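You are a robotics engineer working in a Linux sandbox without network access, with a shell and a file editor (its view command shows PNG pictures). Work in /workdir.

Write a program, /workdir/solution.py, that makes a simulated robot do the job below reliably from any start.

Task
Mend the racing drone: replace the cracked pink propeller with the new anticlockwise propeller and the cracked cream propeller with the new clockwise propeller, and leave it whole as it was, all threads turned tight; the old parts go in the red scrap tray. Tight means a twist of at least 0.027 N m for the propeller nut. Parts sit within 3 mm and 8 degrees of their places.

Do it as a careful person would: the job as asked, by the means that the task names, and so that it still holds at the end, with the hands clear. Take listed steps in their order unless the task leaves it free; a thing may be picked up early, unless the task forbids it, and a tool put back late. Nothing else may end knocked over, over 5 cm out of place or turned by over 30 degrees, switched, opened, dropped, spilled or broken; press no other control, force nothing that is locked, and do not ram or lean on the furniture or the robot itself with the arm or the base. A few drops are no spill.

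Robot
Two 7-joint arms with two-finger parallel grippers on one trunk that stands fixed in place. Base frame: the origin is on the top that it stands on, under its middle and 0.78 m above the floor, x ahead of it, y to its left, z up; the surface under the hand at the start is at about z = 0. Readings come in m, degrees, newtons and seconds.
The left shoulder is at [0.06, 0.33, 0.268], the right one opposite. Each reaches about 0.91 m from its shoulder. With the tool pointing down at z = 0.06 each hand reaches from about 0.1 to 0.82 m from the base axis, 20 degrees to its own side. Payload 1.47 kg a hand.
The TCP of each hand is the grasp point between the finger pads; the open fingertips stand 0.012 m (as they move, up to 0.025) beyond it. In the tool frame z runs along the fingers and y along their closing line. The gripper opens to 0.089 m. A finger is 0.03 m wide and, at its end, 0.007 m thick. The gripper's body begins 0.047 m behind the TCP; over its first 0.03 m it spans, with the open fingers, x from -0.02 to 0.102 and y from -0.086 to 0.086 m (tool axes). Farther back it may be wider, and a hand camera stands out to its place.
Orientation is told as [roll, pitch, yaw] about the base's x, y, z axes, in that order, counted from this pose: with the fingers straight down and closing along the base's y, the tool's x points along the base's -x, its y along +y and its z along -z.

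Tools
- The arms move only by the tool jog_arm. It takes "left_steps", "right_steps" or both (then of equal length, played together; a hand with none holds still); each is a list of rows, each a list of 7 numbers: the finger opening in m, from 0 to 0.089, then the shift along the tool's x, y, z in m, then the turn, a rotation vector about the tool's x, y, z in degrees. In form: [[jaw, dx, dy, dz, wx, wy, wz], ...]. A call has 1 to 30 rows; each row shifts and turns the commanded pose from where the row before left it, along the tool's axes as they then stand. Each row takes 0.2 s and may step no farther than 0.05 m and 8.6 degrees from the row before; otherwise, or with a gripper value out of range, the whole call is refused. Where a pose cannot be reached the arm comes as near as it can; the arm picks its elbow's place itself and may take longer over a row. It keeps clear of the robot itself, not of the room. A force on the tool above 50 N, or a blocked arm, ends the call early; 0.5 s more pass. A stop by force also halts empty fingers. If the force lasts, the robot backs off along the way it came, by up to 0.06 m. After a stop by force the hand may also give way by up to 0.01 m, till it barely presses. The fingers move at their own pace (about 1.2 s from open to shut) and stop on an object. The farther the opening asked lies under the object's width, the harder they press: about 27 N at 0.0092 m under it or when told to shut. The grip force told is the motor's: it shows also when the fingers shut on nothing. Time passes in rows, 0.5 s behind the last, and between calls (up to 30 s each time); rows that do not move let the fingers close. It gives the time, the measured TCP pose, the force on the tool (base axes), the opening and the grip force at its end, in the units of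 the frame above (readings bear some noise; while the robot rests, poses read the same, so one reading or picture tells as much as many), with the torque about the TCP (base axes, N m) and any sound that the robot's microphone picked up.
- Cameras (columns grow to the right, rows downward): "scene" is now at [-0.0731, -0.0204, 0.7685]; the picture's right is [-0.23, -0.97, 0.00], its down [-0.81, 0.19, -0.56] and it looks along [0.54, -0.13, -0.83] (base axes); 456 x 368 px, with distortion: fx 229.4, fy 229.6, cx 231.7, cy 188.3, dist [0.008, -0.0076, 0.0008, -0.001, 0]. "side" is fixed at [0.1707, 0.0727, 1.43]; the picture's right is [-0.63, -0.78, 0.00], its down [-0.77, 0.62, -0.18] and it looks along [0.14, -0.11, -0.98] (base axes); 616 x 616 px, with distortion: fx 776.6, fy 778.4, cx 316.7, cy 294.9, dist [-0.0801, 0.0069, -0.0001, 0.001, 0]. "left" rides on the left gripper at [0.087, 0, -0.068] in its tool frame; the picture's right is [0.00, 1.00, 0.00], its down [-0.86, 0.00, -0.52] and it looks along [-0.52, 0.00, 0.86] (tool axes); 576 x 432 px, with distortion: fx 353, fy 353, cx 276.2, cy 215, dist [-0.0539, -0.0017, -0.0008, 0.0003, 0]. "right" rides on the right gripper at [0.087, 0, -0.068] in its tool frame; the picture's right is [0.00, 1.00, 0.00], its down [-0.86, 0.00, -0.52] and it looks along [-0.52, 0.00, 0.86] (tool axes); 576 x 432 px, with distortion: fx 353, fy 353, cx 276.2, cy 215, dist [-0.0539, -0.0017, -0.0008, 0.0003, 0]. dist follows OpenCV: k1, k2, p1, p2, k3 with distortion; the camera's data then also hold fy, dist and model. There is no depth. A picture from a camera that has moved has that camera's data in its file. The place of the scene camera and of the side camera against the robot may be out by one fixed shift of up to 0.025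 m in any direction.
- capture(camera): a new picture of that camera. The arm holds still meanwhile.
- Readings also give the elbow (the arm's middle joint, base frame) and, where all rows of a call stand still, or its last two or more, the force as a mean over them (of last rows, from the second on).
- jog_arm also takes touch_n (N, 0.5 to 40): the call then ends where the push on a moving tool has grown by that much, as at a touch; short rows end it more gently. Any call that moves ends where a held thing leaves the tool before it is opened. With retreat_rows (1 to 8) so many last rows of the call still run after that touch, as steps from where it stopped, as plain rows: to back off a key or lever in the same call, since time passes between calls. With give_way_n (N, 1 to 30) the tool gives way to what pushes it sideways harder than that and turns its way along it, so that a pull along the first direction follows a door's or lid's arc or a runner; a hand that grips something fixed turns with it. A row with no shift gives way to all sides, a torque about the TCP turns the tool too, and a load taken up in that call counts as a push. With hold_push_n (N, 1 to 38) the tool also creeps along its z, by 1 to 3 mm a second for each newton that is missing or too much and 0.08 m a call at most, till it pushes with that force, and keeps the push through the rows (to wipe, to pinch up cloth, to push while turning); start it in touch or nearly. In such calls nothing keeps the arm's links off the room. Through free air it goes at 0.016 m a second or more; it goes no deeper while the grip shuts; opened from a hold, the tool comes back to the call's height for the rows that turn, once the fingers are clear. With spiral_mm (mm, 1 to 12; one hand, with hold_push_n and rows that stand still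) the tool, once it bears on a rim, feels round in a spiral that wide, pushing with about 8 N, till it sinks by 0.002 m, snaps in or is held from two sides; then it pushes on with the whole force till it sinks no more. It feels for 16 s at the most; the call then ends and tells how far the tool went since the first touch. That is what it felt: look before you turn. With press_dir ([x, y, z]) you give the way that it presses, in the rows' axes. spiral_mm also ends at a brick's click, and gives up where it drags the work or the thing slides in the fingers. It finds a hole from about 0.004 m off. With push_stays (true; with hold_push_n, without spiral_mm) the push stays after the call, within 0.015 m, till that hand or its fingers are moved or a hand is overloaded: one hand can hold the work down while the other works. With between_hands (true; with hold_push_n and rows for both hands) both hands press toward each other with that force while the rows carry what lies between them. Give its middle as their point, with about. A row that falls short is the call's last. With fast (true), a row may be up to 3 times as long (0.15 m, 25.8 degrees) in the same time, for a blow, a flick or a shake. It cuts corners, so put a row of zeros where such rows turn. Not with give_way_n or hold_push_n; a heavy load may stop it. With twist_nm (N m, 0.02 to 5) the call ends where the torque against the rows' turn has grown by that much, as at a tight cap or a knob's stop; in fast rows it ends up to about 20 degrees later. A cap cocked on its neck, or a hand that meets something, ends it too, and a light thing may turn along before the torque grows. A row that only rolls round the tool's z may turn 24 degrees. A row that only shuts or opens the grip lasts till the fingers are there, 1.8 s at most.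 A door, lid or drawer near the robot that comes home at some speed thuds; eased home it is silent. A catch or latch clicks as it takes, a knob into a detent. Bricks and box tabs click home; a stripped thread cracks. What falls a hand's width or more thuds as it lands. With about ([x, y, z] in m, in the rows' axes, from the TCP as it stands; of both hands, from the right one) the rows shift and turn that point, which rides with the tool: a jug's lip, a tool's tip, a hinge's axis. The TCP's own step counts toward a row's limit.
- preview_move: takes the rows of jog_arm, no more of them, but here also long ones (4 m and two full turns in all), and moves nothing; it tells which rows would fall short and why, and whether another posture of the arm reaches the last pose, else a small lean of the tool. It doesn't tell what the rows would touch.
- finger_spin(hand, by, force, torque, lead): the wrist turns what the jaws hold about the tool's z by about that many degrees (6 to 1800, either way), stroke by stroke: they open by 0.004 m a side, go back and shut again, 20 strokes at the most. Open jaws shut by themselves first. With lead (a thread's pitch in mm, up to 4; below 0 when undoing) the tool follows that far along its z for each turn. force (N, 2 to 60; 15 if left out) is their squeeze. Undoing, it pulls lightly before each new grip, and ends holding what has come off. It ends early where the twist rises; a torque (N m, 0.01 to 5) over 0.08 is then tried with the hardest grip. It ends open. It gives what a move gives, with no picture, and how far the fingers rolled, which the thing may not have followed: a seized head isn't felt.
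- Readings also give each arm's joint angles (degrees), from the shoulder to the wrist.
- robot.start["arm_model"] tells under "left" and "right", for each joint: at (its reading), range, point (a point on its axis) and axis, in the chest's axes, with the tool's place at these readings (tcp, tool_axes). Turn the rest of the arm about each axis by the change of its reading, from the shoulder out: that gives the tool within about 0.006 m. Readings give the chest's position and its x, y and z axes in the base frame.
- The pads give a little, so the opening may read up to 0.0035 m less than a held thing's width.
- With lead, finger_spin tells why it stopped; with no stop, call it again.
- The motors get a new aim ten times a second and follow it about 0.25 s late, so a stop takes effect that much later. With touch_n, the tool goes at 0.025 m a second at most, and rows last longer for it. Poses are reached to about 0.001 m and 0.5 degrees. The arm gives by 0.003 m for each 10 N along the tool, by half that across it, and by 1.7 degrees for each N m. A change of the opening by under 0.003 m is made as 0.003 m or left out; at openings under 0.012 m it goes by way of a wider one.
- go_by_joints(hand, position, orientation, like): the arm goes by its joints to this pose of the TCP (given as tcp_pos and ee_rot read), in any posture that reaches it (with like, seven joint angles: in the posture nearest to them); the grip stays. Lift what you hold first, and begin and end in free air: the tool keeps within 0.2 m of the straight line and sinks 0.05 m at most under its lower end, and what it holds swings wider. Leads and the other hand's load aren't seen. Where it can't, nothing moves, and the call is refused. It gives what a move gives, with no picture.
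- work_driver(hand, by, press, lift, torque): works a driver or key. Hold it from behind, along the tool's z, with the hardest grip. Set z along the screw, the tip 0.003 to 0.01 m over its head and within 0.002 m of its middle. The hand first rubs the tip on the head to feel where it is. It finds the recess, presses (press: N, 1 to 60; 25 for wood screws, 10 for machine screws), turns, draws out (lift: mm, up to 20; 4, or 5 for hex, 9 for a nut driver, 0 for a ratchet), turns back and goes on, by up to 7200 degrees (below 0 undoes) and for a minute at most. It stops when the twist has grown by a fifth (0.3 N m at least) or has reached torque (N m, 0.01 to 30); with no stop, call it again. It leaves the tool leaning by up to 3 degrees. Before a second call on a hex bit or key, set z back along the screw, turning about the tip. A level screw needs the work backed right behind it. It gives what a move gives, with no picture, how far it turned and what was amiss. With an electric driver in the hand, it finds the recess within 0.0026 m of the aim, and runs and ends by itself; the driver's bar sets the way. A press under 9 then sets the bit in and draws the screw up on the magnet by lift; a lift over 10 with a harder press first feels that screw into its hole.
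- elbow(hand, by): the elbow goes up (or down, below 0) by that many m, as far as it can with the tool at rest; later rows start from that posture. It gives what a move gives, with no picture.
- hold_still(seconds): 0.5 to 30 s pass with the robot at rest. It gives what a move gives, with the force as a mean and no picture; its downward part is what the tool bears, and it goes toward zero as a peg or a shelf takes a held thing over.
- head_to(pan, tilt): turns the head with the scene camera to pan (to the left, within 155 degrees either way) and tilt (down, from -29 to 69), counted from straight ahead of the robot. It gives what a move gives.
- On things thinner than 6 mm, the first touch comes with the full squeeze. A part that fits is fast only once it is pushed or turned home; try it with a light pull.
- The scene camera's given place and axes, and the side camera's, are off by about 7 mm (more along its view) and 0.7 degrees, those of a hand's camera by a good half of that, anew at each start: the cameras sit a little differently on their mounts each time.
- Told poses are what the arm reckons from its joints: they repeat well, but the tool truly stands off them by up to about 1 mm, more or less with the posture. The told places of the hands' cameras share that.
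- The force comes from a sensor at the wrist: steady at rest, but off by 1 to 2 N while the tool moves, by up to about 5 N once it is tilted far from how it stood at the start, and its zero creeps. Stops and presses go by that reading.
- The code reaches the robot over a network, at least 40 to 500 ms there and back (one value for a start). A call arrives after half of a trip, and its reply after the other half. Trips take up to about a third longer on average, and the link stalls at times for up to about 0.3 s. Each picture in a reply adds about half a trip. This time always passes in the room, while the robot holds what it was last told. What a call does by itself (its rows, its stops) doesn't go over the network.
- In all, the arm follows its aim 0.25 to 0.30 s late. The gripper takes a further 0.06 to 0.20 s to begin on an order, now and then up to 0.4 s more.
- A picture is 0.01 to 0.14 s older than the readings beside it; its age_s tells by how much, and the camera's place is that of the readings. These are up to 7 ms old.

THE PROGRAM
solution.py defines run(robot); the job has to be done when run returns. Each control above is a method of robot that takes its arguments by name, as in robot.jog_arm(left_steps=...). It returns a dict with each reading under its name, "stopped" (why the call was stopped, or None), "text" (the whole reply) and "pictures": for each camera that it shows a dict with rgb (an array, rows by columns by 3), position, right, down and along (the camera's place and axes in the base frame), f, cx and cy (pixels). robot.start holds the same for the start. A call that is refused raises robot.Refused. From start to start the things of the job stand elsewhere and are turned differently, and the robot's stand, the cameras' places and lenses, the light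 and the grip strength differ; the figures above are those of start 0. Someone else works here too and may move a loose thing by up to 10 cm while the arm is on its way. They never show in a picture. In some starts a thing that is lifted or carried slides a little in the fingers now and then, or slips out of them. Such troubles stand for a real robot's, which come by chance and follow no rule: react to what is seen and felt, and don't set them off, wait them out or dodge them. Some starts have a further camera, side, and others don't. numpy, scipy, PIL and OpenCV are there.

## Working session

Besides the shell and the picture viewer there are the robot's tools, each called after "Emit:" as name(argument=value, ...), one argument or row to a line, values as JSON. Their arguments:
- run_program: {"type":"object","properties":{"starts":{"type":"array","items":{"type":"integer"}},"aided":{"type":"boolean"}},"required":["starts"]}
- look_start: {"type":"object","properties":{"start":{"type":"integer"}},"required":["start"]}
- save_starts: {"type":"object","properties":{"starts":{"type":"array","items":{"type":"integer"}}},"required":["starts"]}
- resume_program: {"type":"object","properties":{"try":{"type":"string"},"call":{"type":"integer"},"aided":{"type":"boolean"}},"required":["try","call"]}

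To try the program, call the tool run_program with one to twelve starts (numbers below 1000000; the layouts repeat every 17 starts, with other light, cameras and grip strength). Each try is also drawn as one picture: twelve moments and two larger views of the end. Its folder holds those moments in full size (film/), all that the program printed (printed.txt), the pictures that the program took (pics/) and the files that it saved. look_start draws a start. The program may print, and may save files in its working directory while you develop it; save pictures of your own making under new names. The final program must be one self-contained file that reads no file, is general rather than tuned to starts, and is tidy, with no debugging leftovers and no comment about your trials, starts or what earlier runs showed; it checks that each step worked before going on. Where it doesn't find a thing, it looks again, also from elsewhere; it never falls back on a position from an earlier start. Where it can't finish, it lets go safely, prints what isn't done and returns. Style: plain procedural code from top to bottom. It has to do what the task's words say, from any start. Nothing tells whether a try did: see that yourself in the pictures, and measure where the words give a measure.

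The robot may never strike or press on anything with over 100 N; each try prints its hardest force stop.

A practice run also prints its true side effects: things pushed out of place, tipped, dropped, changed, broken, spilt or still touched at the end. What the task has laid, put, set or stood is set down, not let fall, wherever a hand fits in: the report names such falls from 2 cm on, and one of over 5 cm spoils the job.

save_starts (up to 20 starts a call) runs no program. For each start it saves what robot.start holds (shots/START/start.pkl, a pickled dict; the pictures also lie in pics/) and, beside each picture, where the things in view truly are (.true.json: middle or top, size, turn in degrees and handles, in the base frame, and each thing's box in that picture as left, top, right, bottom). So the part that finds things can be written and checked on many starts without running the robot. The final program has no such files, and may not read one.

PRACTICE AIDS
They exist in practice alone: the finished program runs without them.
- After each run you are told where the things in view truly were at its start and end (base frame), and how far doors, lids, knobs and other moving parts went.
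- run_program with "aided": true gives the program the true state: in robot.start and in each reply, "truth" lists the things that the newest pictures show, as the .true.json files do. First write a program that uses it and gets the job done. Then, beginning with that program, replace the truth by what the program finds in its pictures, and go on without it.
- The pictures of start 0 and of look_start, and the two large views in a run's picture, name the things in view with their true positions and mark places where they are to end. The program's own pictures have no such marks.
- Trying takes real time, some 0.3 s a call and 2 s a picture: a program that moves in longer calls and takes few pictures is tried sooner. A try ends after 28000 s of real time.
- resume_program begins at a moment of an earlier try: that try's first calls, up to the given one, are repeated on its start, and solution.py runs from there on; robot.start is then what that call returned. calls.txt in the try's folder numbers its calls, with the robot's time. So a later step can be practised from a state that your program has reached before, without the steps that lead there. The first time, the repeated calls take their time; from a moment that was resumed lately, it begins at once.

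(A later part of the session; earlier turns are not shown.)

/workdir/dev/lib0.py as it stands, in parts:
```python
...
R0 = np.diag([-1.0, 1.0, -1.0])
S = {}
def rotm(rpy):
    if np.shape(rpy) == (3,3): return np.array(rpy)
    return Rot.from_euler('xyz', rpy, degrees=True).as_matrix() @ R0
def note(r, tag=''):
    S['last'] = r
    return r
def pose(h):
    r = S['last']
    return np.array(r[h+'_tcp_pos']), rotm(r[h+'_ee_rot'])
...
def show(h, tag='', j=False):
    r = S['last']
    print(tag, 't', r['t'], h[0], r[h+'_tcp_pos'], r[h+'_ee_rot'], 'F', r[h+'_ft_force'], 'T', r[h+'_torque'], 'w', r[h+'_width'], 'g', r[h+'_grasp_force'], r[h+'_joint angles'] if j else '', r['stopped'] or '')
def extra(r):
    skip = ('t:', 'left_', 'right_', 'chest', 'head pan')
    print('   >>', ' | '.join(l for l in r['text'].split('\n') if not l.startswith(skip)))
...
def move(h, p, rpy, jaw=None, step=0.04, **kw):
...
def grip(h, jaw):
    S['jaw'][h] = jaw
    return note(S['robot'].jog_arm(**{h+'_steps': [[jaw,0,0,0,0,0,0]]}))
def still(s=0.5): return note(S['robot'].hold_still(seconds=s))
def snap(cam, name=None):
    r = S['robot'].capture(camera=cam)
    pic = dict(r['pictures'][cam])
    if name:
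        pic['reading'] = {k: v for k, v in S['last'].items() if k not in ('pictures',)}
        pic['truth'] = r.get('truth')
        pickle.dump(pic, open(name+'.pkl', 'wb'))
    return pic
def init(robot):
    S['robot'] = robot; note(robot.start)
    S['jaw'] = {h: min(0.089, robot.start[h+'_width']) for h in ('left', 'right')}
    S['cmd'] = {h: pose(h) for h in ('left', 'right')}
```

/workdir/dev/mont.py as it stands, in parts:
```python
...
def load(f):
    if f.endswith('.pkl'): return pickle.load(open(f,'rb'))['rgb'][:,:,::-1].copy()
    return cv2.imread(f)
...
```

View /workdir/runs/004_start0/film.png

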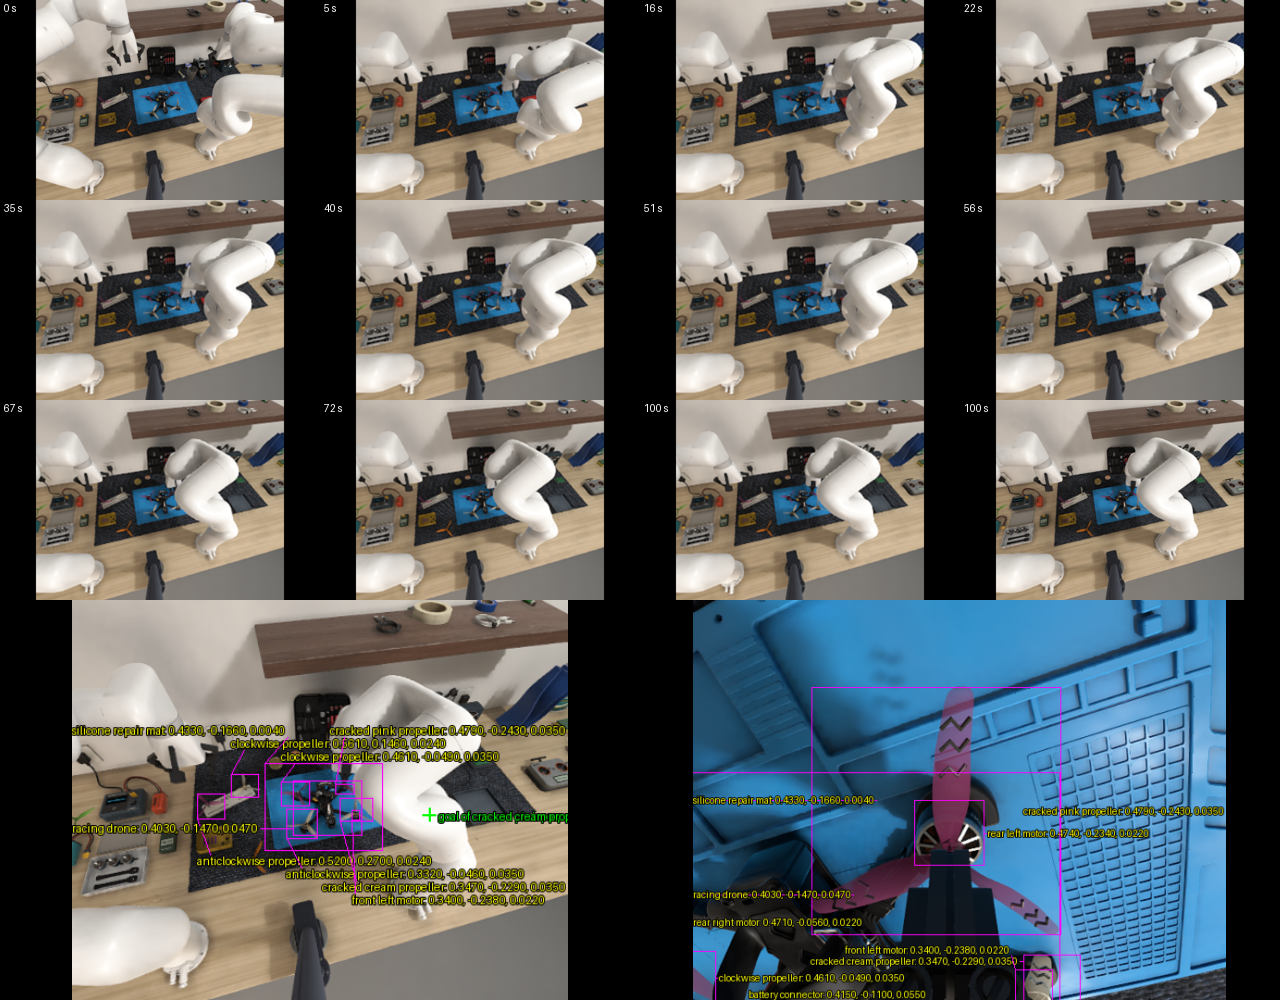

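```bash
cd /workdir && cat >> dev/lib0.py <<'EOF'
def aim(heading, elev, roll=0.0):
    """tool z along heading (deg), elev degrees below level; roll 0: camera on top"""
    a, e = np.radians(heading), np.radians(elev)
    z = np.array([np.cos(a)*np.cos(e), np.sin(a)*np.cos(e), -np.sin(e)])
    x = np.array([np.cos(a)*np.sin(e), np.sin(a)*np.sin(e), np.cos(e)])
    return np.column_stack([x, np.cross(z, x), z]) @ Rot.from_euler('z', roll, degrees=True).as_matrix()
def rpy_of(R): return [float(v) for v in Rot.from_matrix(R @ R0.T).as_euler('xyz', degrees=True)]
def goj(h, p, R, like=None):
    kw = dict(like=like) if like is not None else {}
    r = note(S['robot'].go_by_joints(hand=h, position=[float(v) for v in p], orientation=rpy_of(rotm(R)), **kw))
    S['cmd'][h] = (np.array(p, float), rotm(R))
    return r
EOF
cat > dev/e4.py <<'EOF'
def run(robot):
    init(robot)
    h='right'
    move('left', [0.40, 0.15, 0.3], [0,0,0], jaw=0.089)
    move(h, [0.40, -0.234, 0.12], [0,0,0], jaw=0.016)
    move(h, [0.473, -0.234, 0.075], [0,0,0]); show(h,'',True)
    r = goj('left', [0.30, 0.10, 0.2], aim(-65, 20)); show('left','',True); extra(r)
    move('left', [0.30, 0.06, 0.08], aim(-65, 0)); show('left','',True); snap('left','b0'); snap('scene','s0'); snap('side','s1')
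    move(h, [0.473, -0.234, 0.075], [0,0,-65]); show(h,'',True); snap('left','b1')
    move(h, [0.473, -0.234, 0.075], [0,0,25]); show(h,'',True); snap('left','b2')
    move('left', [0.30, 0.06, 0.13], aim(-65, -10)); show('left','',True); snap('left','b3')
EOF
cat dev/lib0.py dev/e4.py > solution.py
```

```text
(no output)
```

Emit:
run_program(
  starts=[0],
)

```text
start 0: the program ran to its end; ended at 21 s after 14 calls; force stops 0; side effects: none; picture: runs/005_start0/film.png
truly, at the start (base frame, m): clockwise propeller middle [0.461, -0.05, 0.035], turned -90.0 degrees; anticlockwise propeller middle [0.52, 0.27, 0.024], turned -70.0 degrees; anticlockwise propeller middle [0.332, -0.046, 0.035], turned -90.0 degrees; clockwise propeller middle [0.561, 0.146, 0.024], turned -70.0 degrees; propeller nut middle [0.472, -0.056, 0.041], turned -90.0 degrees; propeller nut middle [0.473, -0.234, 0.041], turned -90.0 degrees; propeller nut middle [0.336, -0.058, 0.041], turned -90.0 degrees; propeller nut middle [0.339, -0.237, 0.041], turned -90.0 degrees; cracked pink propeller middle [0.483, -0.238, 0.035], turned -90.0 degrees; cracked cream propeller middle [0.346, -0.228, 0.035], turned -90.0 degrees; red scrap tray top [0.295, -0.505, 0.004], turned -90.0 degrees; soldering iron middle [0.663, -0.542, 0.113], turned -91.0 degrees; red scrap tray middle [0.295, -0.505, 0.013], turned -90.0 degrees; soldering iron cord middle [0.485, -0.627, 0.037]; coiled cable middle [0.688, -0.394, 0.467], turned -4.0 degrees; drinking glass middle [0.605, -0.438, 0.052], turned -90.0 degrees
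truly, at the end (base frame, m): clockwise propeller middle [0.461, -0.05, 0.035], turned -90.0 degrees; anticlockwise propeller middle [0.52, 0.27, 0.024], turned -70.0 degrees; anticlockwise propeller middle [0.332, -0.046, 0.035], turned -90.0 degrees; clockwise propeller middle [0.561, 0.146, 0.024], turned -70.0 degrees; propeller nut middle [0.472, -0.056, 0.041], turned -90.0 degrees; propeller nut middle [0.473, -0.234, 0.041], turned -90.0 degrees; propeller nut middle [0.336, -0.058, 0.041], turned -90.0 degrees; propeller nut middle [0.339, -0.237, 0.041], turned -90.0 degrees; cracked pink propeller middle [0.483, -0.238, 0.035], turned -90.0 degrees; cracked cream propeller middle [0.346, -0.228, 0.035], turned -90.0 degrees; red scrap tray top [0.295, -0.505, 0.004], turned -90.0 degrees; rear left motor middle [0.473, -0.234, 0.022], turned to -0.0 degrees (shut 0.0, open 360.0); silicone repair mat middle [0.433, -0.166, 0.004], turned -90.0 degrees; racing drone middle [0.403, -0.147, 0.047], turned -90.0 degrees; battery connector middle [0.415, -0.11, 0.055], turned to 67.1 degrees (shut 0.0, open 82.0); front left motor middle [0.339, -0.237, 0.022], turned to -0.0 degrees (shut 0.0, open 360.0)
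truly, parts that move: front left motor turns from 0 (shut) to 360 (open) degrees: -0 at the start, -0 to -0 on the way, -0 at the end; rear left motor turns from 0 (shut) to 360 (open) degrees: -0 at the start, -0 to -0 on the way, -0 at the end; battery connector turns from 0 (shut) to 82 (open) degrees: 67.1 at the start, 67.1 to 67.1 on the way, 67.1 at the end; front right motor turns from 0 (shut) to 360 (open) degrees: -0 at the start, -0 to -0 on the way, -0 at the end
 t 5.2 r [0.4734, -0.234, 0.0748] [-0.1, 0.0, -0.1] F [0.0, -0.1, 0.0] T [0.01, -0.02, -0.01] w 0.0164 g 0.0 [-89.2, -31.8, 101.6, 134.8, 44.2, 47.6, 161.2] 
 t 11.9 l [0.2992, 0.0997, 0.2] [0.3, 70.0, 115.4] F [0.0, 0.6, 0.3] T [0.01, 0.04, -0.07] w 0.0889 g 0.1 [77.1, -63.9, -63.4, 167.0, 160.0, -0.3, 141.5] 
   >> 
 t 13.6 l [0.3, 0.0602, 0.08] [-137.4, 89.8, -22.4] F [0.5, 0.6, 0.1] T [0.02, 0.03, -0.12] w 0.0889 g 0.0 [103.4, -76.9, -126.2, 162.9, 106.5, 32.4, 136.5] 
 t 16.0 r [0.4732, -0.233, 0.0749] [-0.1, -0.2, -34.1] F [-0.1, 0.1, 0.0] T [-0.01, -0.02, 0.0] w 0.0164 g 0.1 [-88.7, -97.0, 78.9, 130.5, 88.1, 102.8, 175.4] 
 t 19.2 r [0.4733, -0.2332, 0.0747] [0.1, -0.1, 55.7] F [0.1, -0.1, -0.2] T [0.0, 0.0, 0.0] w 0.0164 g 0.1 [-88.7, -95.6, 79.4, 130.4, 87.6, 101.8, 85.4] 
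 t 20.6 l [0.2999, 0.0601, 0.1303] [179.7, 80.1, -65.4] F [0.5, 0.3, -0.1] T [0.0, 0.01, -0.11] w 0.0889 g 0.0 [98.0, -78.5, -124.0, 166.1, 96.2, 35.4, 144.8]
```

```bash
cd /workdir/runs/005_start0; python3 ../../dev/mont.py b0.pkl b1.pkl b2.pkl b3.pkl s0.pkl s1.pkl -g 0.7
```

```text
(no output)
```

View /workdir/view/m.png

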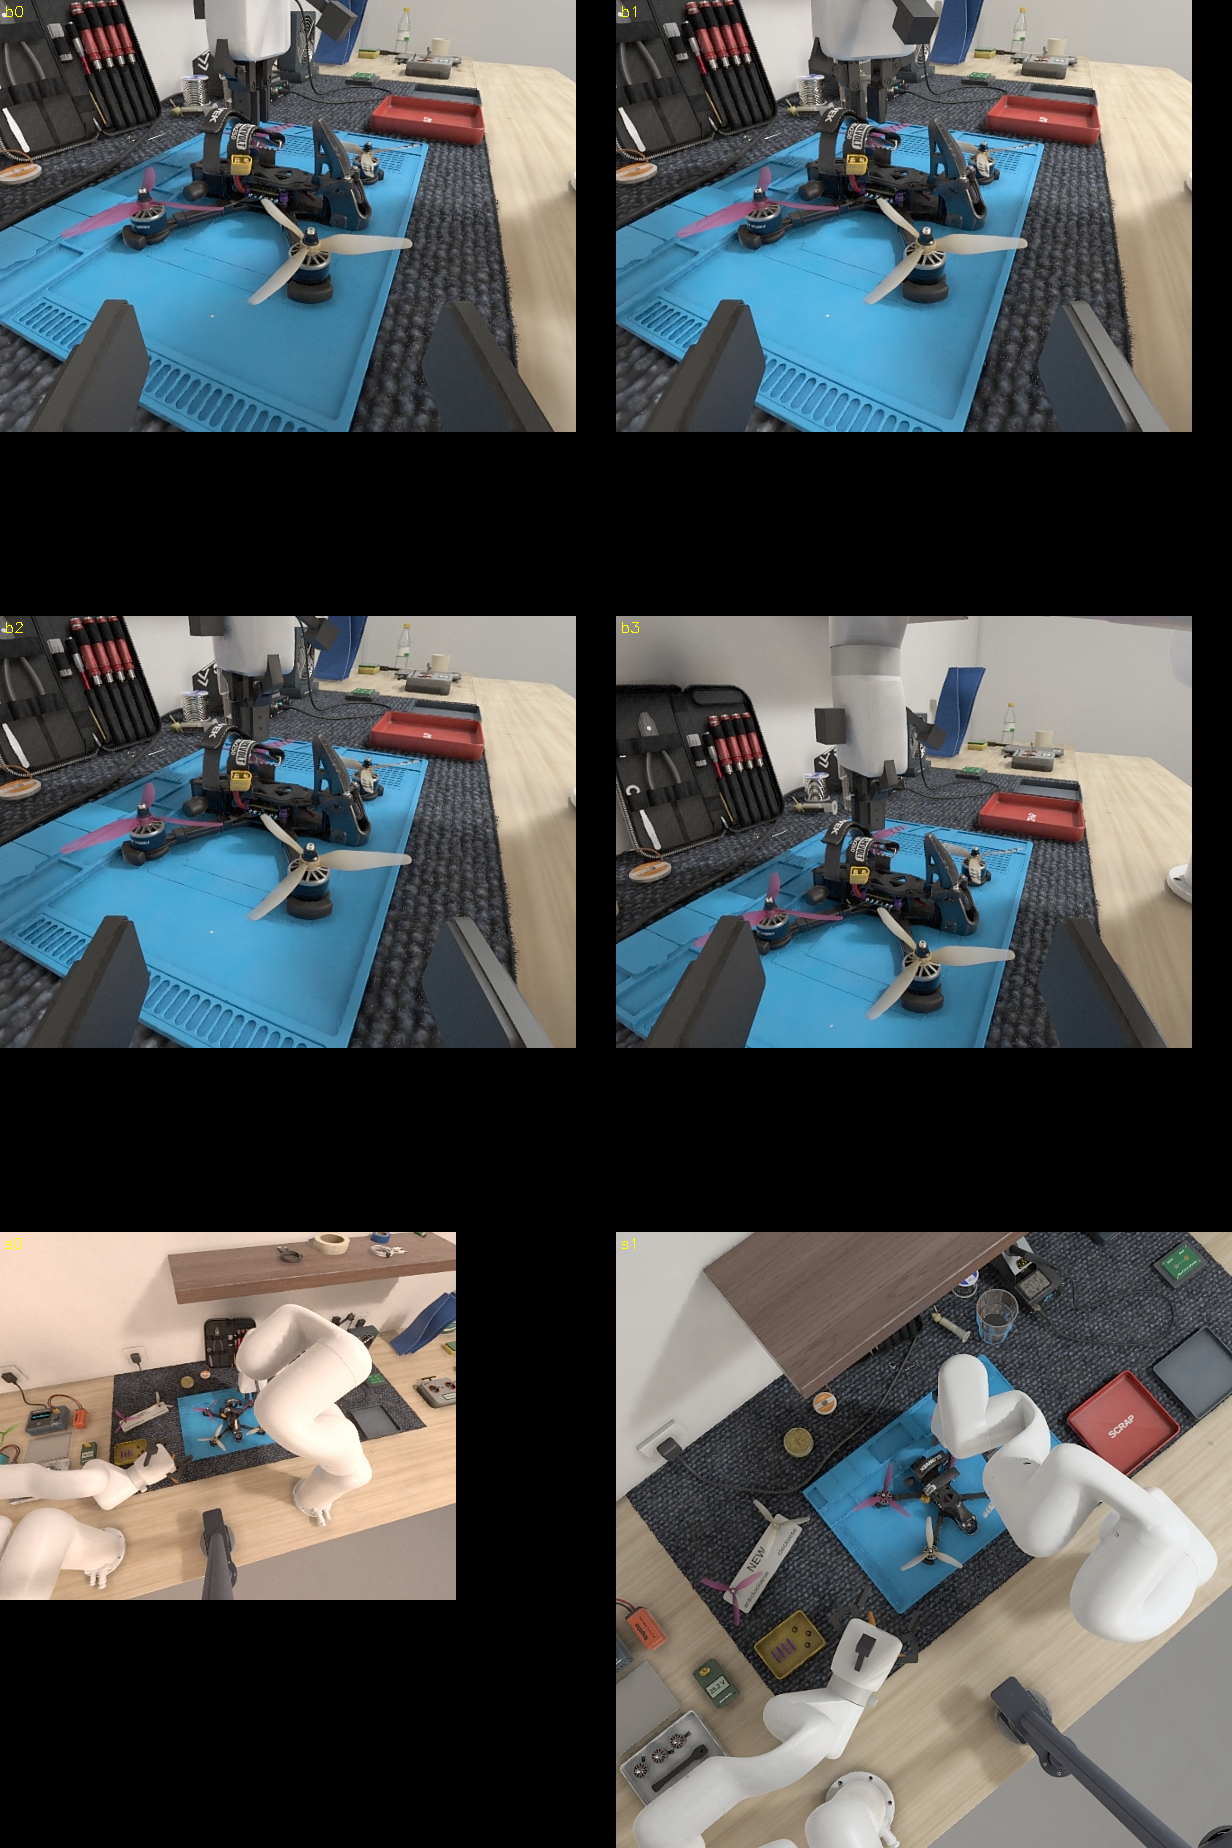

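```bash
cd /workdir && cat >> dev/lib0.py <<'EOF'
def chain(h, q):
    m = S['model'][h]
    R, t = np.eye(3), S['chest'].copy()
    pts, axes = [], []
    for k in range(7):
        a, p = np.array(m['axis'][k]), np.array(m['point'][k])
        a = a/np.linalg.norm(a)
        pts.append(R @ p + t); axes.append(R @ a)
        Rk = cv2.Rodrigues(a*np.radians(q[k]-m['at'][k]))[0]
        t = t + R @ (p - Rk @ p); R = R @ Rk
    return R @ np.array(m['tcp']) + t, R @ np.array(m['tool_axes']).T, np.array(pts), np.array(axes)
def ik(h, p, R, q0, pull=0.2, iters=80, w=None):
    q = np.array(q0, float); q0 = q.copy()
    lim = np.array(S['model'][h]['range'])
    for i in range(iters):
        tp, tR, pts, axes = chain(h, q)
        e = np.r_[p - tp, 0.3*cv2.Rodrigues(R @ tR.T)[0].ravel()]
        J = np.vstack([np.cross(axes, tp-pts).T, 0.3*axes.T])
        Ji = J.T @ np.linalg.inv(J @ J.T + 1e-4*np.eye(6))
        dq = Ji @ e
        if i < iters-15: dq = dq + pull*(np.eye(7) - Ji @ J) @ (np.radians(q0-q)*(w if w is not None else 1))
        dq *= min(1, 0.3/max(1e-9, np.abs(dq).max()))
        q = np.clip(q + np.degrees(dq), lim[:,0]+3, lim[:,1]-3)
    return q, np.linalg.norm(e)
def init_model(start):
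    S['model'] = start['arm_model']; S['chest'] = np.array(start['chest position'])
EOF
cat > dev/k1.py <<'EOF'
import sys; sys.path.insert(0,'/workdir/dev')
from lib0 import *
np.set_printoptions(precision=3, suppress=True)
st=pickle.load(open('/workdir/shots/0/start.pkl','rb')); init_model(st)
print(chain('right',[-88.7, -97.0, 78.9, 130.5, 88.1, 102.8, 175.4])[0], chain('left',[103.4, -76.9, -126.2, 162.9, 106.5, 32.4, 136.5])[0])
for h in ('left','right'):
    print(h, *chain(h,[0]*7), sep='\n')
for p in [(0.473,-0.234,0.065),(0.339,-0.237,0.065),(0.289,-0.387,0.065),(0.289,-0.187,0.065),(0.245,-0.655,0.05)]:
    b=np.degrees(np.arctan2(p[1]+0.33,p[0]-0.06))
    for yaw in (0,90):
        q,e=ik('right',np.array(p),rotm([0,0,yaw]),[b,0,0,130,0,40,170-yaw],w=np.array([1,0,1,0,1,0,0])); print(p,yaw,q,e)
EOF
python3 dev/k1.py
```

```text
[ 0.473 -0.233  0.075] [0.3   0.06  0.081]
left
[-0.041  0.33   1.15 ]
[[-1.  0.  0.]
 [-0. -1. -0.]
 [ 0. -0.  1.]]
[[ 0.06   0.33   0.268]
 [ 0.06   0.33   0.268]
 [ 0.06   0.33   0.561]
 [ 0.113  0.33   0.561]
 [ 0.035  0.33   0.904]
 [ 0.035  0.33   0.904]
 [-0.041  0.33   1.001]]
[[ 0.  0. -1.]
 [-0.  1.  0.]
 [ 0. -0. -1.]
 [-0.  1.  0.]
 [ 0.  0. -1.]
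 [-0.  1.  0.]
 [-0.  0. -1.]]
right
[-0.041 -0.33   1.15 ]
[[-1. -0.  0.]
 [ 0. -1.  0.]
 [ 0.  0.  1.]]
[[ 0.06  -0.33   0.268]
 [ 0.06  -0.33   0.268]
 [ 0.06  -0.33   0.561]
 [ 0.113 -0.33   0.561]
 [ 0.035 -0.33   0.904]
 [ 0.035 -0.33   0.904]
 [-0.041 -0.33   1.001]]
[[ 0.  0.  1.]
 [ 0.  1.  0.]
 [-0. -0.  1.]
 [ 0.  1.  0.]
 [-0. -0.  1.]
 [ 0.  1.  0.]
 [ 0.  0.  1.]]
(0.473, -0.234, 0.065) 0 [ 45.339   9.081 -31.83  137.993   8.48   34.558 172.   ] 0.07963819024044581
(0.473, -0.234, 0.065) 90 [ 13.1     7.662   0.013 138.119  -0.004  34.217 103.113] 3.8559277963506344e-16
(0.339, -0.237, 0.065) 0 [-26.522 -21.78   50.803 162.616  29.857  35.301 172.   ] 0.029895195011386447
(0.339, -0.237, 0.065) 90 [ 18.459 -15.139   0.018 163.936   0.006  31.201 108.467] 2.482534153247273e-16
(0.289, -0.387, 0.065) 0 [-13.97  -29.7     0.005 174.851   0.     34.847 166.031] 1.8619006149354548e-16
(0.289, -0.387, 0.065) 90 [-13.96  -29.715   0.009 174.861   0.004  34.853  76.042] 2.897767167584095e-16
(0.289, -0.187, 0.065) 0 [-22.895 -38.333  64.767 164.86   50.654  46.521 172.   ] 0.024432573677697553
(0.289, -0.187, 0.065) 90 [ 32.014 -20.561   0.02  168.48    0.01   32.079 122.021] 1.576213700060856e-16
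(0.245, -0.655, 0.05) 0 [-60.356   2.237  -0.006 148.76   -0.001  29.001 119.635] 2.237726045655905e-16
(0.245, -0.655, 0.05) 90 [-60.356   2.225  -0.006 148.775  -0.001  28.998  29.636] 2.2247786310271853e-16
```

```bash
cd /workdir && cat > dev/k2.py <<'EOF'
import sys; sys.path.insert(0,'/workdir/dev')
from lib0 import *
np.set_printoptions(precision=3, suppress=True)
st=pickle.load(open('/workdir/shots/0/start.pkl','rb')); init_model(st)
for tip in [(0.29,-0.219,0.026),(0.24,-0.369,0.026),(0.42,-0.234,0.026),(0.42,-0.334,0.026),(0.37,-0.384,0.026)]:
  for hd,el in [(-50,40),(-30,45),(-60,55),(-10,45)]:
    for roll in (0,):
        R=aim(hd,el,roll); p=np.array(tip)-0.025*R[:,2]
        b=np.degrees(np.arctan2(p[1]-0.33,p[0]-0.06))
        q,e=ik('left',p,R,[-b,30,0,100,0,10,0],w=np.array([1,0,1,0,0.3,0,0])); print(tip,hd,el,roll,q.round(),round(e,4), chain('left',q)[2][3], chain('left',q)[2][4])
# shelf from the side picture
def ray(pic,uv):
    K=np.array([[pic['f'],0,pic['cx']],[0,pic['fy'],pic['cy']],[0,0,1]])
    x,y=cv2.undistortPoints(np.array([[uv]],float),K,np.array(pic['dist']))[0,0]
    return x*pic['right']+y*pic['down']+pic['along']
s=st['pictures']['side']
for uv in [(88,38),(190,160),(408,8)]:
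    d=ray(s,uv); print(s['position']+d*(0.46-s['position'][2])/d[2])
EOF
python3 dev/k2.py
```

```text
(0.29, -0.219, 0.026) -50 40 0 [ 78.  39.   4. 130.  39. -42. -12.] 0.0 [0.105 0.11  0.464] [ 0.113 -0.033  0.144]
(0.29, -0.219, 0.026) -30 45 0 [131.  52. -54. 128.  14.  -5.  54.] 0.0 [-0.07   0.113  0.425] [ 0.127 -0.054  0.186]
(0.29, -0.219, 0.026) -60 55 0 [ 80.  29.  -8. 130.  17. -14.  -3.] 0.0 [0.101 0.145 0.498] [ 0.177 -0.032  0.205]
(0.29, -0.219, 0.026) -10 45 0 [ 80.  34.  -0. 110. -72.  44. 128.] 0.0 [0.096 0.127 0.483] [ 0.144 -0.132  0.251]
(0.24, -0.369, 0.026) -50 40 0 [118.  60. -42. 103.  21. -10.  33.] 0.0 [-0.036  0.071  0.38 ] [ 0.112 -0.151  0.152]
(0.24, -0.369, 0.026) -30 45 0 [ 89.  49.  -7.  86. -64.  34. 107.] 0.0 [0.073 0.075 0.421] [ 0.124 -0.218  0.234]
(0.24, -0.369, 0.026) -60 55 0 [ 86.  45. -13.  98. -23.   5.  42.] 0.0 [0.087 0.087 0.438] [ 0.184 -0.169  0.216]
(0.24, -0.369, 0.026) -10 45 0 [ 91.  58.  -5.  68. -51.  55. 109.] 0.0 [0.06  0.053 0.377] [ 0.081 -0.268  0.236]
(0.42, -0.234, 0.026) -50 40 0 [ 64.  43.  -0. 119.  19. -33.  -7.] 0.0 [0.167 0.116 0.445] [ 0.248 -0.044  0.143]
(0.42, -0.234, 0.026) -30 45 0 [103.  52. -42. 114.  18.  -9.  35.] 0.0 [0.036 0.074 0.418] [ 0.237 -0.078  0.174]
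(0.42, -0.234, 0.026) -60 55 0 [ 54.  37.   4. 114.   0.  -6.  -5.] 0.0 [0.188 0.151 0.469] [ 0.306 -0.048  0.205]
(0.42, -0.234, 0.026) -10 45 0 [ 70.  41.  -5.  99. -72.  35. 117.] 0.0 [0.144 0.114 0.455] [ 0.267 -0.138  0.243]
(0.42, -0.334, 0.026) -50 40 0 [ 79.  55. -13.  96.  28. -18.  -5.] 0.0 [0.125 0.069 0.395] [ 0.25  -0.141  0.143]
(0.42, -0.334, 0.026) -30 45 0 [ 75.  52. -15.  84. -62.  17.  96.] 0.0 [0.14  0.08  0.408] [ 0.296 -0.175  0.223]
(0.42, -0.334, 0.026) -60 55 0 [63. 50. -1. 90. -2.  5.  4.] 0.0 [0.18  0.102 0.418] [ 0.316 -0.143  0.205]
(0.42, -0.334, 0.026) -10 45 0 [ 75.  58.  -8.  71. -54.  42. 101.] 0.0 [0.136 0.065 0.38 ] [ 0.254 -0.229  0.229]
(0.37, -0.384, 0.026) -50 40 0 [ 93.  61. -29.  90.  15. -10.  22.] 0.0 [0.072 0.05  0.369] [ 0.229 -0.172  0.147]
(0.37, -0.384, 0.026) -30 45 0 [ 79.  57. -12.  75. -55.  25.  92.] 0.0 [0.123 0.063 0.384] [ 0.243 -0.223  0.22 ]
(0.37, -0.384, 0.026) -60 55 0 [70. 54. -4. 82. -8.  9. 16.] 0.0 [0.156 0.08  0.398] [ 0.28  -0.187  0.207]
(0.37, -0.384, 0.026) -10 45 0 [ 81.  67.  -8.  54. -46.  50.  97.] 0.0 [0.114 0.045 0.335] [ 0.2   -0.277  0.224]
[ 0.788 -0.021  0.46 ]
[ 0.556 -0.024  0.46 ]
[ 0.545 -0.391  0.46 ]
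```

```bash
cd /workdir && cat >> dev/lib0.py <<'EOF'
def posture(h, p, R):
    if h == 'right':
        b = np.degrees(np.arctan2(p[1]+0.33, p[0]-0.06))
        yaw = np.degrees(np.arctan2(-R[1,0], -R[0,0]))
        j7 = 180 - (yaw - b) % 360
        return ik(h, np.array(p), R, [b,0,0,130,0,45,j7], w=np.array([1,0,1,0,1,0,0]))
    b = np.degrees(np.arctan2(p[1]-0.33, p[0]-0.06))
    yaw = np.degrees(np.arctan2(-R[1,0], -R[0,0]))
    j7 = (yaw - b) % 360 - 180
    return ik(h, np.array(p), R, [-b,20,0,110,0,30,j7], w=np.array([1,0,1,0,0.5,0,0]))
def go(h, p, R):
    R = rotm(R)
    q, e = posture(h, p, R)
    r = goj(h, p, R, like=[float(v) for v in q])
    return r
EOF
cat > dev/e5.py <<'EOF'
def run(robot):
    init(robot); init_model(robot.start)
    h='right'
    grip('left', 0.0); grip('right', 0.016)
    M = np.array([0.339,-0.237,0])
    r = go(h, [0.36,-0.36,0.2], [0,0,100]); show(h,'',True); extra(r)
    R = aim(-50, 35)
    tip = np.array([0.29,-0.222,0.024])
    p = tip - 0.025*R[:,2]
    r = go('left', p - 0.05*R[:,2] + [0,0,0.12], R); show('left','',True); extra(r)
    move('left', p - 0.05*R[:,2], R); show('left','',True); snap('left','c0')
    move('left', p, R, step=0.005, touch_n=3); show('left','',True); snap('left','c1')
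    move(h, M+[0,0,0.12], [0,0,100]); show(h,'',True); snap(h,'c2')
    move(h, M+[0,0,0.065], [0,0,100], step=0.005, touch_n=3); show(h,'',True); snap(h,'c3'); snap('left','c4')
    grip(h, 0.004); show(h)
    for k in range(1,9):
        r = move(h, M+[0,0,0.065], [0,0,100+k*15]); still(); show(h,'turn'); show('left')
    snap(h,'c5'); snap('left','c6')
EOF
cat dev/lib0.py dev/e5.py > solution.py
```

```text
(no output)
```

Emit:
run_program(
  starts=[0],
)

```text
start 0: the program ran to its end; ended at 41 s after 32 calls; force stops 0; side effects: nut fr is still touched; picture: runs/006_start0/film.png
truly, at the start (base frame, m): clockwise propeller middle [0.461, -0.05, 0.035], turned -90.0 degrees; anticlockwise propeller middle [0.52, 0.27, 0.024], turned -70.0 degrees; anticlockwise propeller middle [0.332, -0.046, 0.035], turned -90.0 degrees; clockwise propeller middle [0.561, 0.146, 0.024], turned -70.0 degrees; propeller nut middle [0.472, -0.056, 0.041], turned -90.0 degrees; propeller nut middle [0.473, -0.234, 0.041], turned -90.0 degrees; propeller nut middle [0.336, -0.058, 0.041], turned -90.0 degrees; propeller nut middle [0.339, -0.237, 0.041], turned -90.0 degrees; cracked pink propeller middle [0.483, -0.238, 0.035], turned -90.0 degrees; cracked cream propeller middle [0.346, -0.228, 0.035], turned -90.0 degrees; red scrap tray top [0.295, -0.505, 0.004], turned -90.0 degrees; soldering iron middle [0.663, -0.542, 0.113], turned -91.0 degrees; red scrap tray middle [0.295, -0.505, 0.013], turned -90.0 degrees; soldering iron cord middle [0.485, -0.627, 0.037]; coiled cable middle [0.688, -0.394, 0.467], turned -4.0 degrees; drinking glass middle [0.605, -0.438, 0.052], turned -90.0 degrees
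truly, at the end (base frame, m): clockwise propeller middle [0.461, -0.05, 0.035], turned -90.0 degrees; anticlockwise propeller middle [0.52, 0.27, 0.024], turned -70.0 degrees; anticlockwise propeller middle [0.332, -0.046, 0.035], turned -90.0 degrees; clockwise propeller middle [0.561, 0.146, 0.024], turned -70.0 degrees; propeller nut middle [0.336, -0.058, 0.041], turned -90.0 degrees; propeller nut middle [0.339, -0.237, 0.041], turned 40.0 degrees; cracked pink propeller middle [0.483, -0.238, 0.035], turned -90.0 degrees; cracked cream propeller middle [0.339, -0.226, 0.035], turned -53.0 degrees; red scrap tray top [0.295, -0.505, 0.004], turned -90.0 degrees; front left motor middle [0.339, -0.237, 0.022], turned to 37.3 degrees (shut 0.0, open 360.0); racing drone middle [0.403, -0.147, 0.047], turned -90.0 degrees; rear left motor middle [0.473, -0.234, 0.022], turned to -0.0 degrees (shut 0.0, open 360.0); silicone repair mat middle [0.433, -0.166, 0.004], turned -90.0 degrees; battery connector middle [0.415, -0.11, 0.055], turned to 67.1 degrees (shut 0.0, open 82.0); front right motor middle [0.336, -0.058, 0.022], turned to -0.0 degrees (shut 0.0, open 360.0); rear right motor middle [0.472, -0.056, 0.022], turned to -0.0 degrees (shut 0.0, open 360.0)
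truly, parts that move: front left motor turns from 0 (shut) to 360 (open) degrees: -0 at the start, -0 to 37.8 on the way, 37.3 at the end; rear left motor turns from 0 (shut) to 360 (open) degrees: -0 at the start, -0 to -0 on the way, -0 at the end; front right motor turns from 0 (shut) to 360 (open) degrees: -0 at the start, -0 to -0 on the way, -0 at the end; battery connector turns from 0 (shut) to 82 (open) degrees: 67.1 at the start, 67.1 to 67.1 on the way, 67.1 at the end; rear right motor turns from 0 (shut) to 360 (open) degrees: -0 at the start, -0 to -0 on the way, -0 at the end
 F [0.8, 0.3, 0.1] T [-0.02, 0.1, -0.11] w 0.0 g 22.0 [44.9, 20.9, 28.4, 133.8, -137.9, 35.9, 148.1] 
 t 16.7 l [0.2769, -0.2065, 0.0384] [0.0, 54.9, 129.8] F [0.4, 0.2, 0.3] T [0.01, 0.08, -0.07] w 0.0 g 21.9 [44.9, 30.9, 26.8, 125.1, -140.9, 37.1, 146.1] 
 t 18.3 r [0.339, -0.2371, 0.1197] [0.1, 0.1, 99.8] F [-0.2, -0.4, 0.1] T [0.05, -0.03, 0.0] w 0.0156 g 0.0 [4.2, -26.1, 15.2, 160.4, 9.2, 45.4, 91.5] 
 t 21.4 r [0.3393, -0.237, 0.0648] [0.0, -0.1, 99.8] F [0.1, 0.2, -0.1] T [-0.03, 0.02, 0.0] w 0.0156 g 0.1 [3.2, -15.6, 17.0, 163.7, 8.8, 31.5, 92.3] 
 t 23.2 r [0.3391, -0.2371, 0.0648] [0.0, -0.1, 99.8] F [-0.2, 0.0, 0.0] T [-0.04, 0.03, 0.0] w 0.0081 g 21.3  
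turn t 25.4 r [0.339, -0.2371, 0.0648] [0.0, -0.1, 115.0] F [-0.3, 0.0, 0.2] T [-0.02, -0.03, 0.01] w 0.0081 g 21.5  
 t 25.4 l [0.2768, -0.2064, 0.0386] [0.0, 54.9, 129.8] F [0.2, 0.1, 0.3] T [0.03, 0.07, -0.04] w 0.0 g 21.8  
turn t 27.5 r [0.339, -0.2371, 0.0647] [0.0, -0.1, 129.8] F [-0.1, -0.2, 0.1] T [0.03, 0.0, -0.01] w 0.0081 g 21.4  
 t 27.5 l [0.2768, -0.2064, 0.0386] [0.0, 54.9, 129.8] F [0.1, 0.2, 0.3] T [-0.01, 0.07, -0.08] w 0.0 g 22.0  
turn t 29.7 r [0.3391, -0.2371, 0.0648] [0.0, -0.1, 145.1] F [0.1, 0.0, 0.2] T [-0.01, -0.02, -0.02] w 0.0081 g 21.2  
 t 29.7 l [0.2768, -0.2064, 0.0386] [0.0, 54.9, 129.8] F [-0.2, 0.1, 0.3] T [0.01, 0.06, -0.05] w 0.0 g 21.8  
turn t 31.9 r [0.3391, -0.2371, 0.0648] [0.1, -0.1, 160.0] F [0.1, -0.1, 0.1] T [0.01, 0.0, 0.01] w 0.0081 g 22.0  
 t 31.9 l [0.2768, -0.2064, 0.0386] [0.0, 54.9, 129.8] F [0.2, -0.1, 0.2] T [0.03, 0.06, -0.04] w 0.0 g 22.0  
turn t 34.1 r [0.3391, -0.2371, 0.0648] [0.1, -0.1, 175.0] F [-0.1, 0.2, 0.0] T [-0.03, -0.03, 0.0] w 0.0081 g 21.6  
 t 34.1 l [0.2768, -0.2064, 0.0386] [0.0, 54.9, 129.8] F [0.3, 0.3, 0.3] T [0.0, 0.08, -0.09] w 0.0 g 22.0  
turn t 36.3 r [0.3391, -0.2371, 0.0648] [0.1, -0.1, -170.0] F [-0.1, -0.1, 0.2] T [0.01, -0.01, 0.0] w 0.0081 g 21.2  
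 t 36.3 l [0.2768, -0.2064, 0.0386] [0.0, 54.9, 129.8] F [0.2, 0.5, 0.1] T [-0.04, 0.05, -0.09] w 0.0 g 21.8  
turn t 38.5 r [0.339, -0.2371, 0.0649] [0.1, -0.2, -155.1] F [-0.2, 0.2, 0.0] T [-0.04, -0.03, 0.0] w 0.0081 g 21.6  
 t 38.5 l [0.2768, -0.2064, 0.0386] [0.0, 54.9, 129.8] F [0.5, 0.3, 0.4] T [0.01, 0.1, -0.1] w 0.0 g 21.8  
turn t 40.6 r [0.339, -0.2371, 0.0649] [0.1, -0.2, -140.1] F [-0.2, -0.1, 0.2] T [-0.02, -0.03, 0.0] w 0.0081 g 20.8  
 t 40.6 l [0.2768, -0.2064, 0.0386] [0.0, 54.9, 129.8] F [0.4, 0.3, 0.1] T [-0.01, 0.07, -0.08] w 0.0 g 22.3
```

```bash
cd /workdir/runs/006_start0; head -4 printed.txt; python3 ../../dev/mont.py c1.pkl c3.pkl c4.pkl c6.pkl -g 0.7; cd /workdir; cat > dev/e6.py <<'EOF'
def tr(r, names=('nut','motor','cracked')):
    for t in r.get('truth') or []:
        if any(n in t['name'] for n in names) and abs(t['centre'][0]-0.339)<0.03 and abs(t['centre'][1]+0.237)<0.03: print('     ', {k:v for k,v in t.items() if k not in ('box','size')})
def run(robot):
    init(robot); init_model(robot.start)
    h='right'; S['jaw'][h]=0.004
    M = np.array([0.339,-0.237,0])
    pl, Rl = pose('left')
    move('left', pl - 0.03*Rl[:,2]+[0,0,0.01], Rl)
    grip(h, 0.016); move(h, M+[0,0,0.065], [0,0,100]); grip(h,0.004); show(h)
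    r = robot.capture(camera='right'); print(type(r['truth'])); tr(r)
    move(h, M+[0,0,0.0652], [0,0,160]); show(h)
    r = robot.capture(camera='right'); tr(r)
    move(h, M+[0,0,0.065], [0,0,100]); show(h)
    r = robot.capture(camera='right'); tr(r)
EOF
cat dev/lib0.py dev/e6.py > solution.py
```

```text
 t 6.2 r [0.3601, -0.36, 0.1997] [0.0, 0.0, 100.0] F [0.4, 0.2, 0.1] T [-0.03, 0.06, -0.01] w 0.0156 g 0.0 [-5.5, -32.3, -0.2, 151.1, -0.1, 61.2, 74.3] 
   >> 
 t 12.4 l [0.2508, -0.1749, 0.1871] [0.1, 54.9, 129.9] F [0.7, 0.2, 0.2] T [0.01, 0.1, -0.1] w 0.0 g 21.3 [43.8, 1.9, 26.1, 133.8, -117.8, 18.8, 130.1] 
   >> 
```

View /workdir/view/m.png

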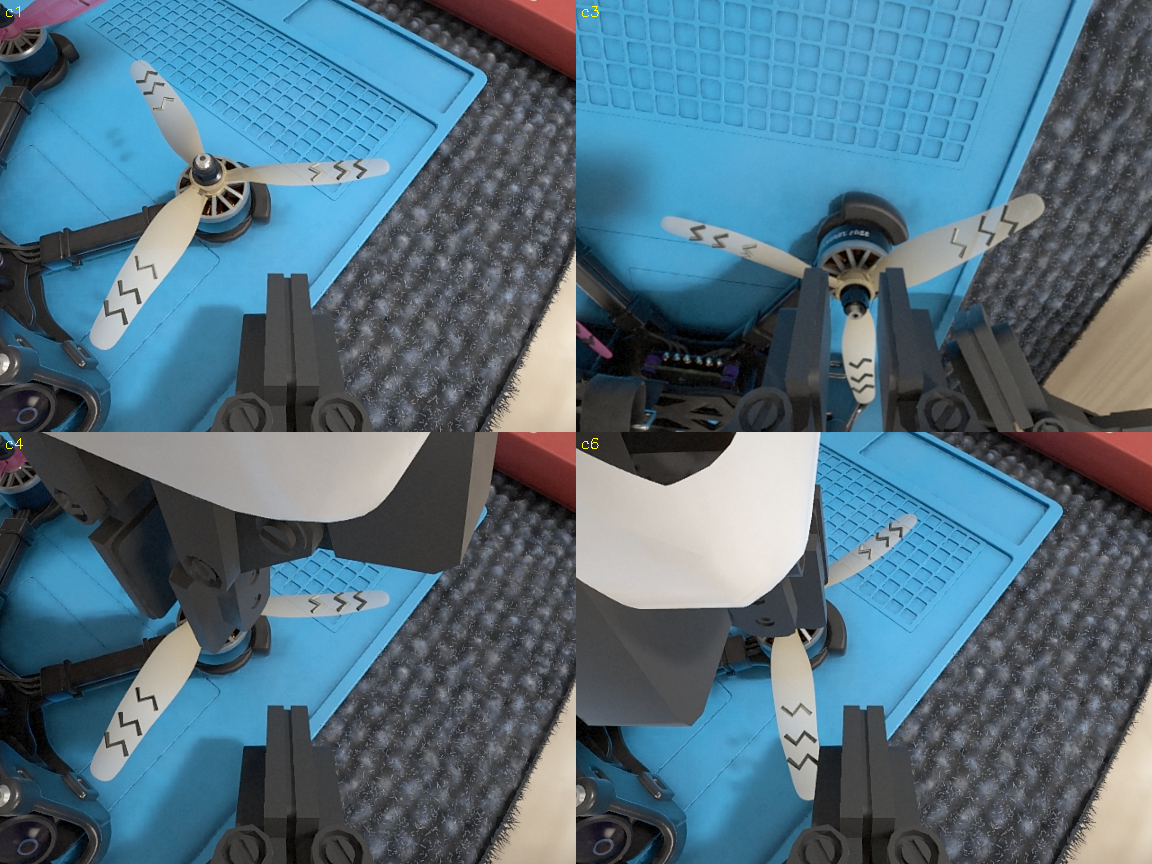

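Emit:
resume_program(
  try="006_start0",
  call=37,
  aided=true,
)

```text
refused: call: 1 to 32 in that try
```

Emit:
resume_program(
  try="006_start0",
  call=32,
  aided=true,
)

```text
start 0: the program ran to its end; ended at 53 s after 9 calls; force stops 0; side effects: nut fr is still touched; picture: runs/007_start0/film.png
truly, at the start (base frame, m): clockwise propeller middle [0.461, -0.05, 0.035], turned -90.0 degrees; anticlockwise propeller middle [0.52, 0.27, 0.024], turned -70.0 degrees; anticlockwise propeller middle [0.332, -0.046, 0.035], turned -90.0 degrees; clockwise propeller middle [0.561, 0.146, 0.024], turned -70.0 degrees; propeller nut middle [0.472, -0.056, 0.041], turned -90.0 degrees; propeller nut middle [0.473, -0.234, 0.041], turned -90.0 degrees; propeller nut middle [0.336, -0.058, 0.041], turned -90.0 degrees; propeller nut middle [0.339, -0.237, 0.041], turned -90.0 degrees; cracked pink propeller middle [0.483, -0.238, 0.035], turned -90.0 degrees; cracked cream propeller middle [0.346, -0.228, 0.035], turned -90.0 degrees; red scrap tray top [0.295, -0.505, 0.004], turned -90.0 degrees; soldering iron middle [0.663, -0.542, 0.113], turned -91.0 degrees; red scrap tray middle [0.295, -0.505, 0.013], turned -90.0 degrees; soldering iron cord middle [0.485, -0.627, 0.037]; coiled cable middle [0.688, -0.394, 0.467], turned -4.0 degrees; drinking glass middle [0.605, -0.438, 0.052], turned -90.0 degrees
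truly, at the end (base frame, m): clockwise propeller middle [0.461, -0.05, 0.035], turned -90.0 degrees; anticlockwise propeller middle [0.52, 0.27, 0.024], turned -70.0 degrees; anticlockwise propeller middle [0.332, -0.046, 0.035], turned -90.0 degrees; clockwise propeller middle [0.561, 0.146, 0.024], turned -70.0 degrees; propeller nut middle [0.336, -0.058, 0.041], turned -90.0 degrees; propeller nut middle [0.339, -0.237, 0.041], turned 40.0 degrees; cracked pink propeller middle [0.483, -0.238, 0.035], turned -90.0 degrees; cracked cream propeller middle [0.34, -0.226, 0.035], turned -54.0 degrees; red scrap tray top [0.295, -0.505, 0.004], turned -90.0 degrees; front left motor middle [0.339, -0.237, 0.022], turned to 36.3 degrees (shut 0.0, open 360.0); racing drone middle [0.403, -0.147, 0.047], turned -90.0 degrees; rear left motor middle [0.473, -0.234, 0.022], turned to -0.0 degrees (shut 0.0, open 360.0); silicone repair mat middle [0.433, -0.166, 0.004], turned -90.0 degrees; battery connector middle [0.415, -0.11, 0.055], turned to 67.1 degrees (shut 0.0, open 82.0); front right motor middle [0.336, -0.058, 0.022], turned to -0.0 degrees (shut 0.0, open 360.0); rear right motor middle [0.472, -0.056, 0.022], turned to -0.0 degrees (shut 0.0, open 360.0)
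truly, parts that move: front left motor turns from 0 (shut) to 360 (open) degrees: -0 at the start, -0 to 96.1 on the way, 36.3 at the end; rear left motor turns from 0 (shut) to 360 (open) degrees: -0 at the start, -0 to -0 on the way, -0 at the end; front right motor turns from 0 (shut) to 360 (open) degrees: -0 at the start, -0 to -0 on the way, -0 at the end; battery connector turns from 0 (shut) to 82 (open) degrees: 67.1 at the start, 67.1 to 67.1 on the way, 67.1 at the end; rear right motor turns from 0 (shut) to 360 (open) degrees: -0 at the start, -0 to -0 on the way, -0 at the end
 t 47.9 r [0.339, -0.237, 0.0646] [-0.1, -0.2, 100.3] F [-0.3, -0.2, -0.3] T [0.01, -0.05, 0.0] w 0.0081 g 21.2  
<class 'list'>
      {'name': 'propeller nut', 'centre': [0.339, -0.237, 0.041], 'yaw': 40.0, 'tilt': 0, 'foot_top_z': [0.038, 0.045]}
      {'name': 'cracked cream propeller', 'centre': [0.34, -0.226, 0.035], 'yaw': -54.0, 'tilt': 0, 'foot_top_z': [0.031, 0.039]}
      {'name': 'front left motor', 'centre': [0.339, -0.237, 0.022], 'moves': 'turns', 'axis': [0.0, 0.0, 1.0], 'pivot': [0.339, -0.237, 0.015], 'now': 36.3, 'shut_open': [0.0, 360.0]}
 t 50.3 r [0.3389, -0.2371, 0.0646] [-0.1, -0.2, 160.0] F [-0.1, -0.6, 0.1] T [0.0, -0.01, 0.0] w 0.0081 g 20.9  
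      {'name': 'propeller nut', 'centre': [0.339, -0.237, 0.041], 'yaw': 100.0, 'tilt': 0, 'foot_top_z': [0.038, 0.045]}
      {'name': 'cracked cream propeller', 'centre': [0.329, -0.231, 0.035], 'yaw': 6.0, 'tilt': 0, 'foot_top_z': [0.031, 0.039]}
      {'name': 'front left motor', 'centre': [0.339, -0.237, 0.022], 'moves': 'turns', 'axis': [0.0, 0.0, 1.0], 'pivot': [0.339, -0.237, 0.015], 'now': 96.1, 'shut_open': [0.0, 360.0]}
 t 52.8 r [0.339, -0.237, 0.0646] [-0.1, -0.3, 100.1] F [0.2, 0.3, -0.1] T [-0.04, 0.01, 0.0] w 0.0081 g 21.1  
      {'name': 'propeller nut', 'centre': [0.339, -0.237, 0.041], 'yaw': 40.0, 'tilt': 0, 'foot_top_z': [0.038, 0.045]}
      {'name': 'cracked cream propeller', 'centre': [0.34, -0.226, 0.035], 'yaw': -54.0, 'tilt': 0, 'foot_top_z': [0.031, 0.039]}
      {'name': 'front left motor', 'centre': [0.339, -0.237, 0.022], 'moves': 'turns', 'axis': [0.0, 0.0, 1.0], 'pivot': [0.339, -0.237, 0.015], 'now': 36.3, 'shut_open': [0.0, 360.0]}
```

```bash
cd /workdir; cat > dev/e7.py <<'EOF'
def tr(r, names=('nut','motor')):
    print('     ', [(t['centre'], t.get('yaw', t.get('now')), t.get('foot_top_z'), t.get('tilt')) for t in r.get('truth') or []
        if any(n in t['name'] for n in names) and abs(t['centre'][0]-0.339)<0.03 and abs(t['centre'][1]+0.237)<0.03])
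def run(robot):
    init(robot); init_model(robot.start)
    h='right'; S['jaw'][h]=0.004
    for k in range(16):
        rows = [[0.016,0,0,0,0,0,0]] + [[0.016,0,0,0,0,0,24]]*5 + [[0.016,0,0,0,0,0,0]] + [[0.004,0,0,0,0,0,0]] + [[0.004,0,0,-0.0008/15,0,0,-24]]*5
        r = note(robot.jog_arm(right_steps=rows)); show(h, k)
        if k%2==1 or r['stopped']:
            r = robot.capture(camera='right'); tr(r)
EOF
cat dev/lib0.py dev/e7.py > solution.py
```

```text
(no output)
```

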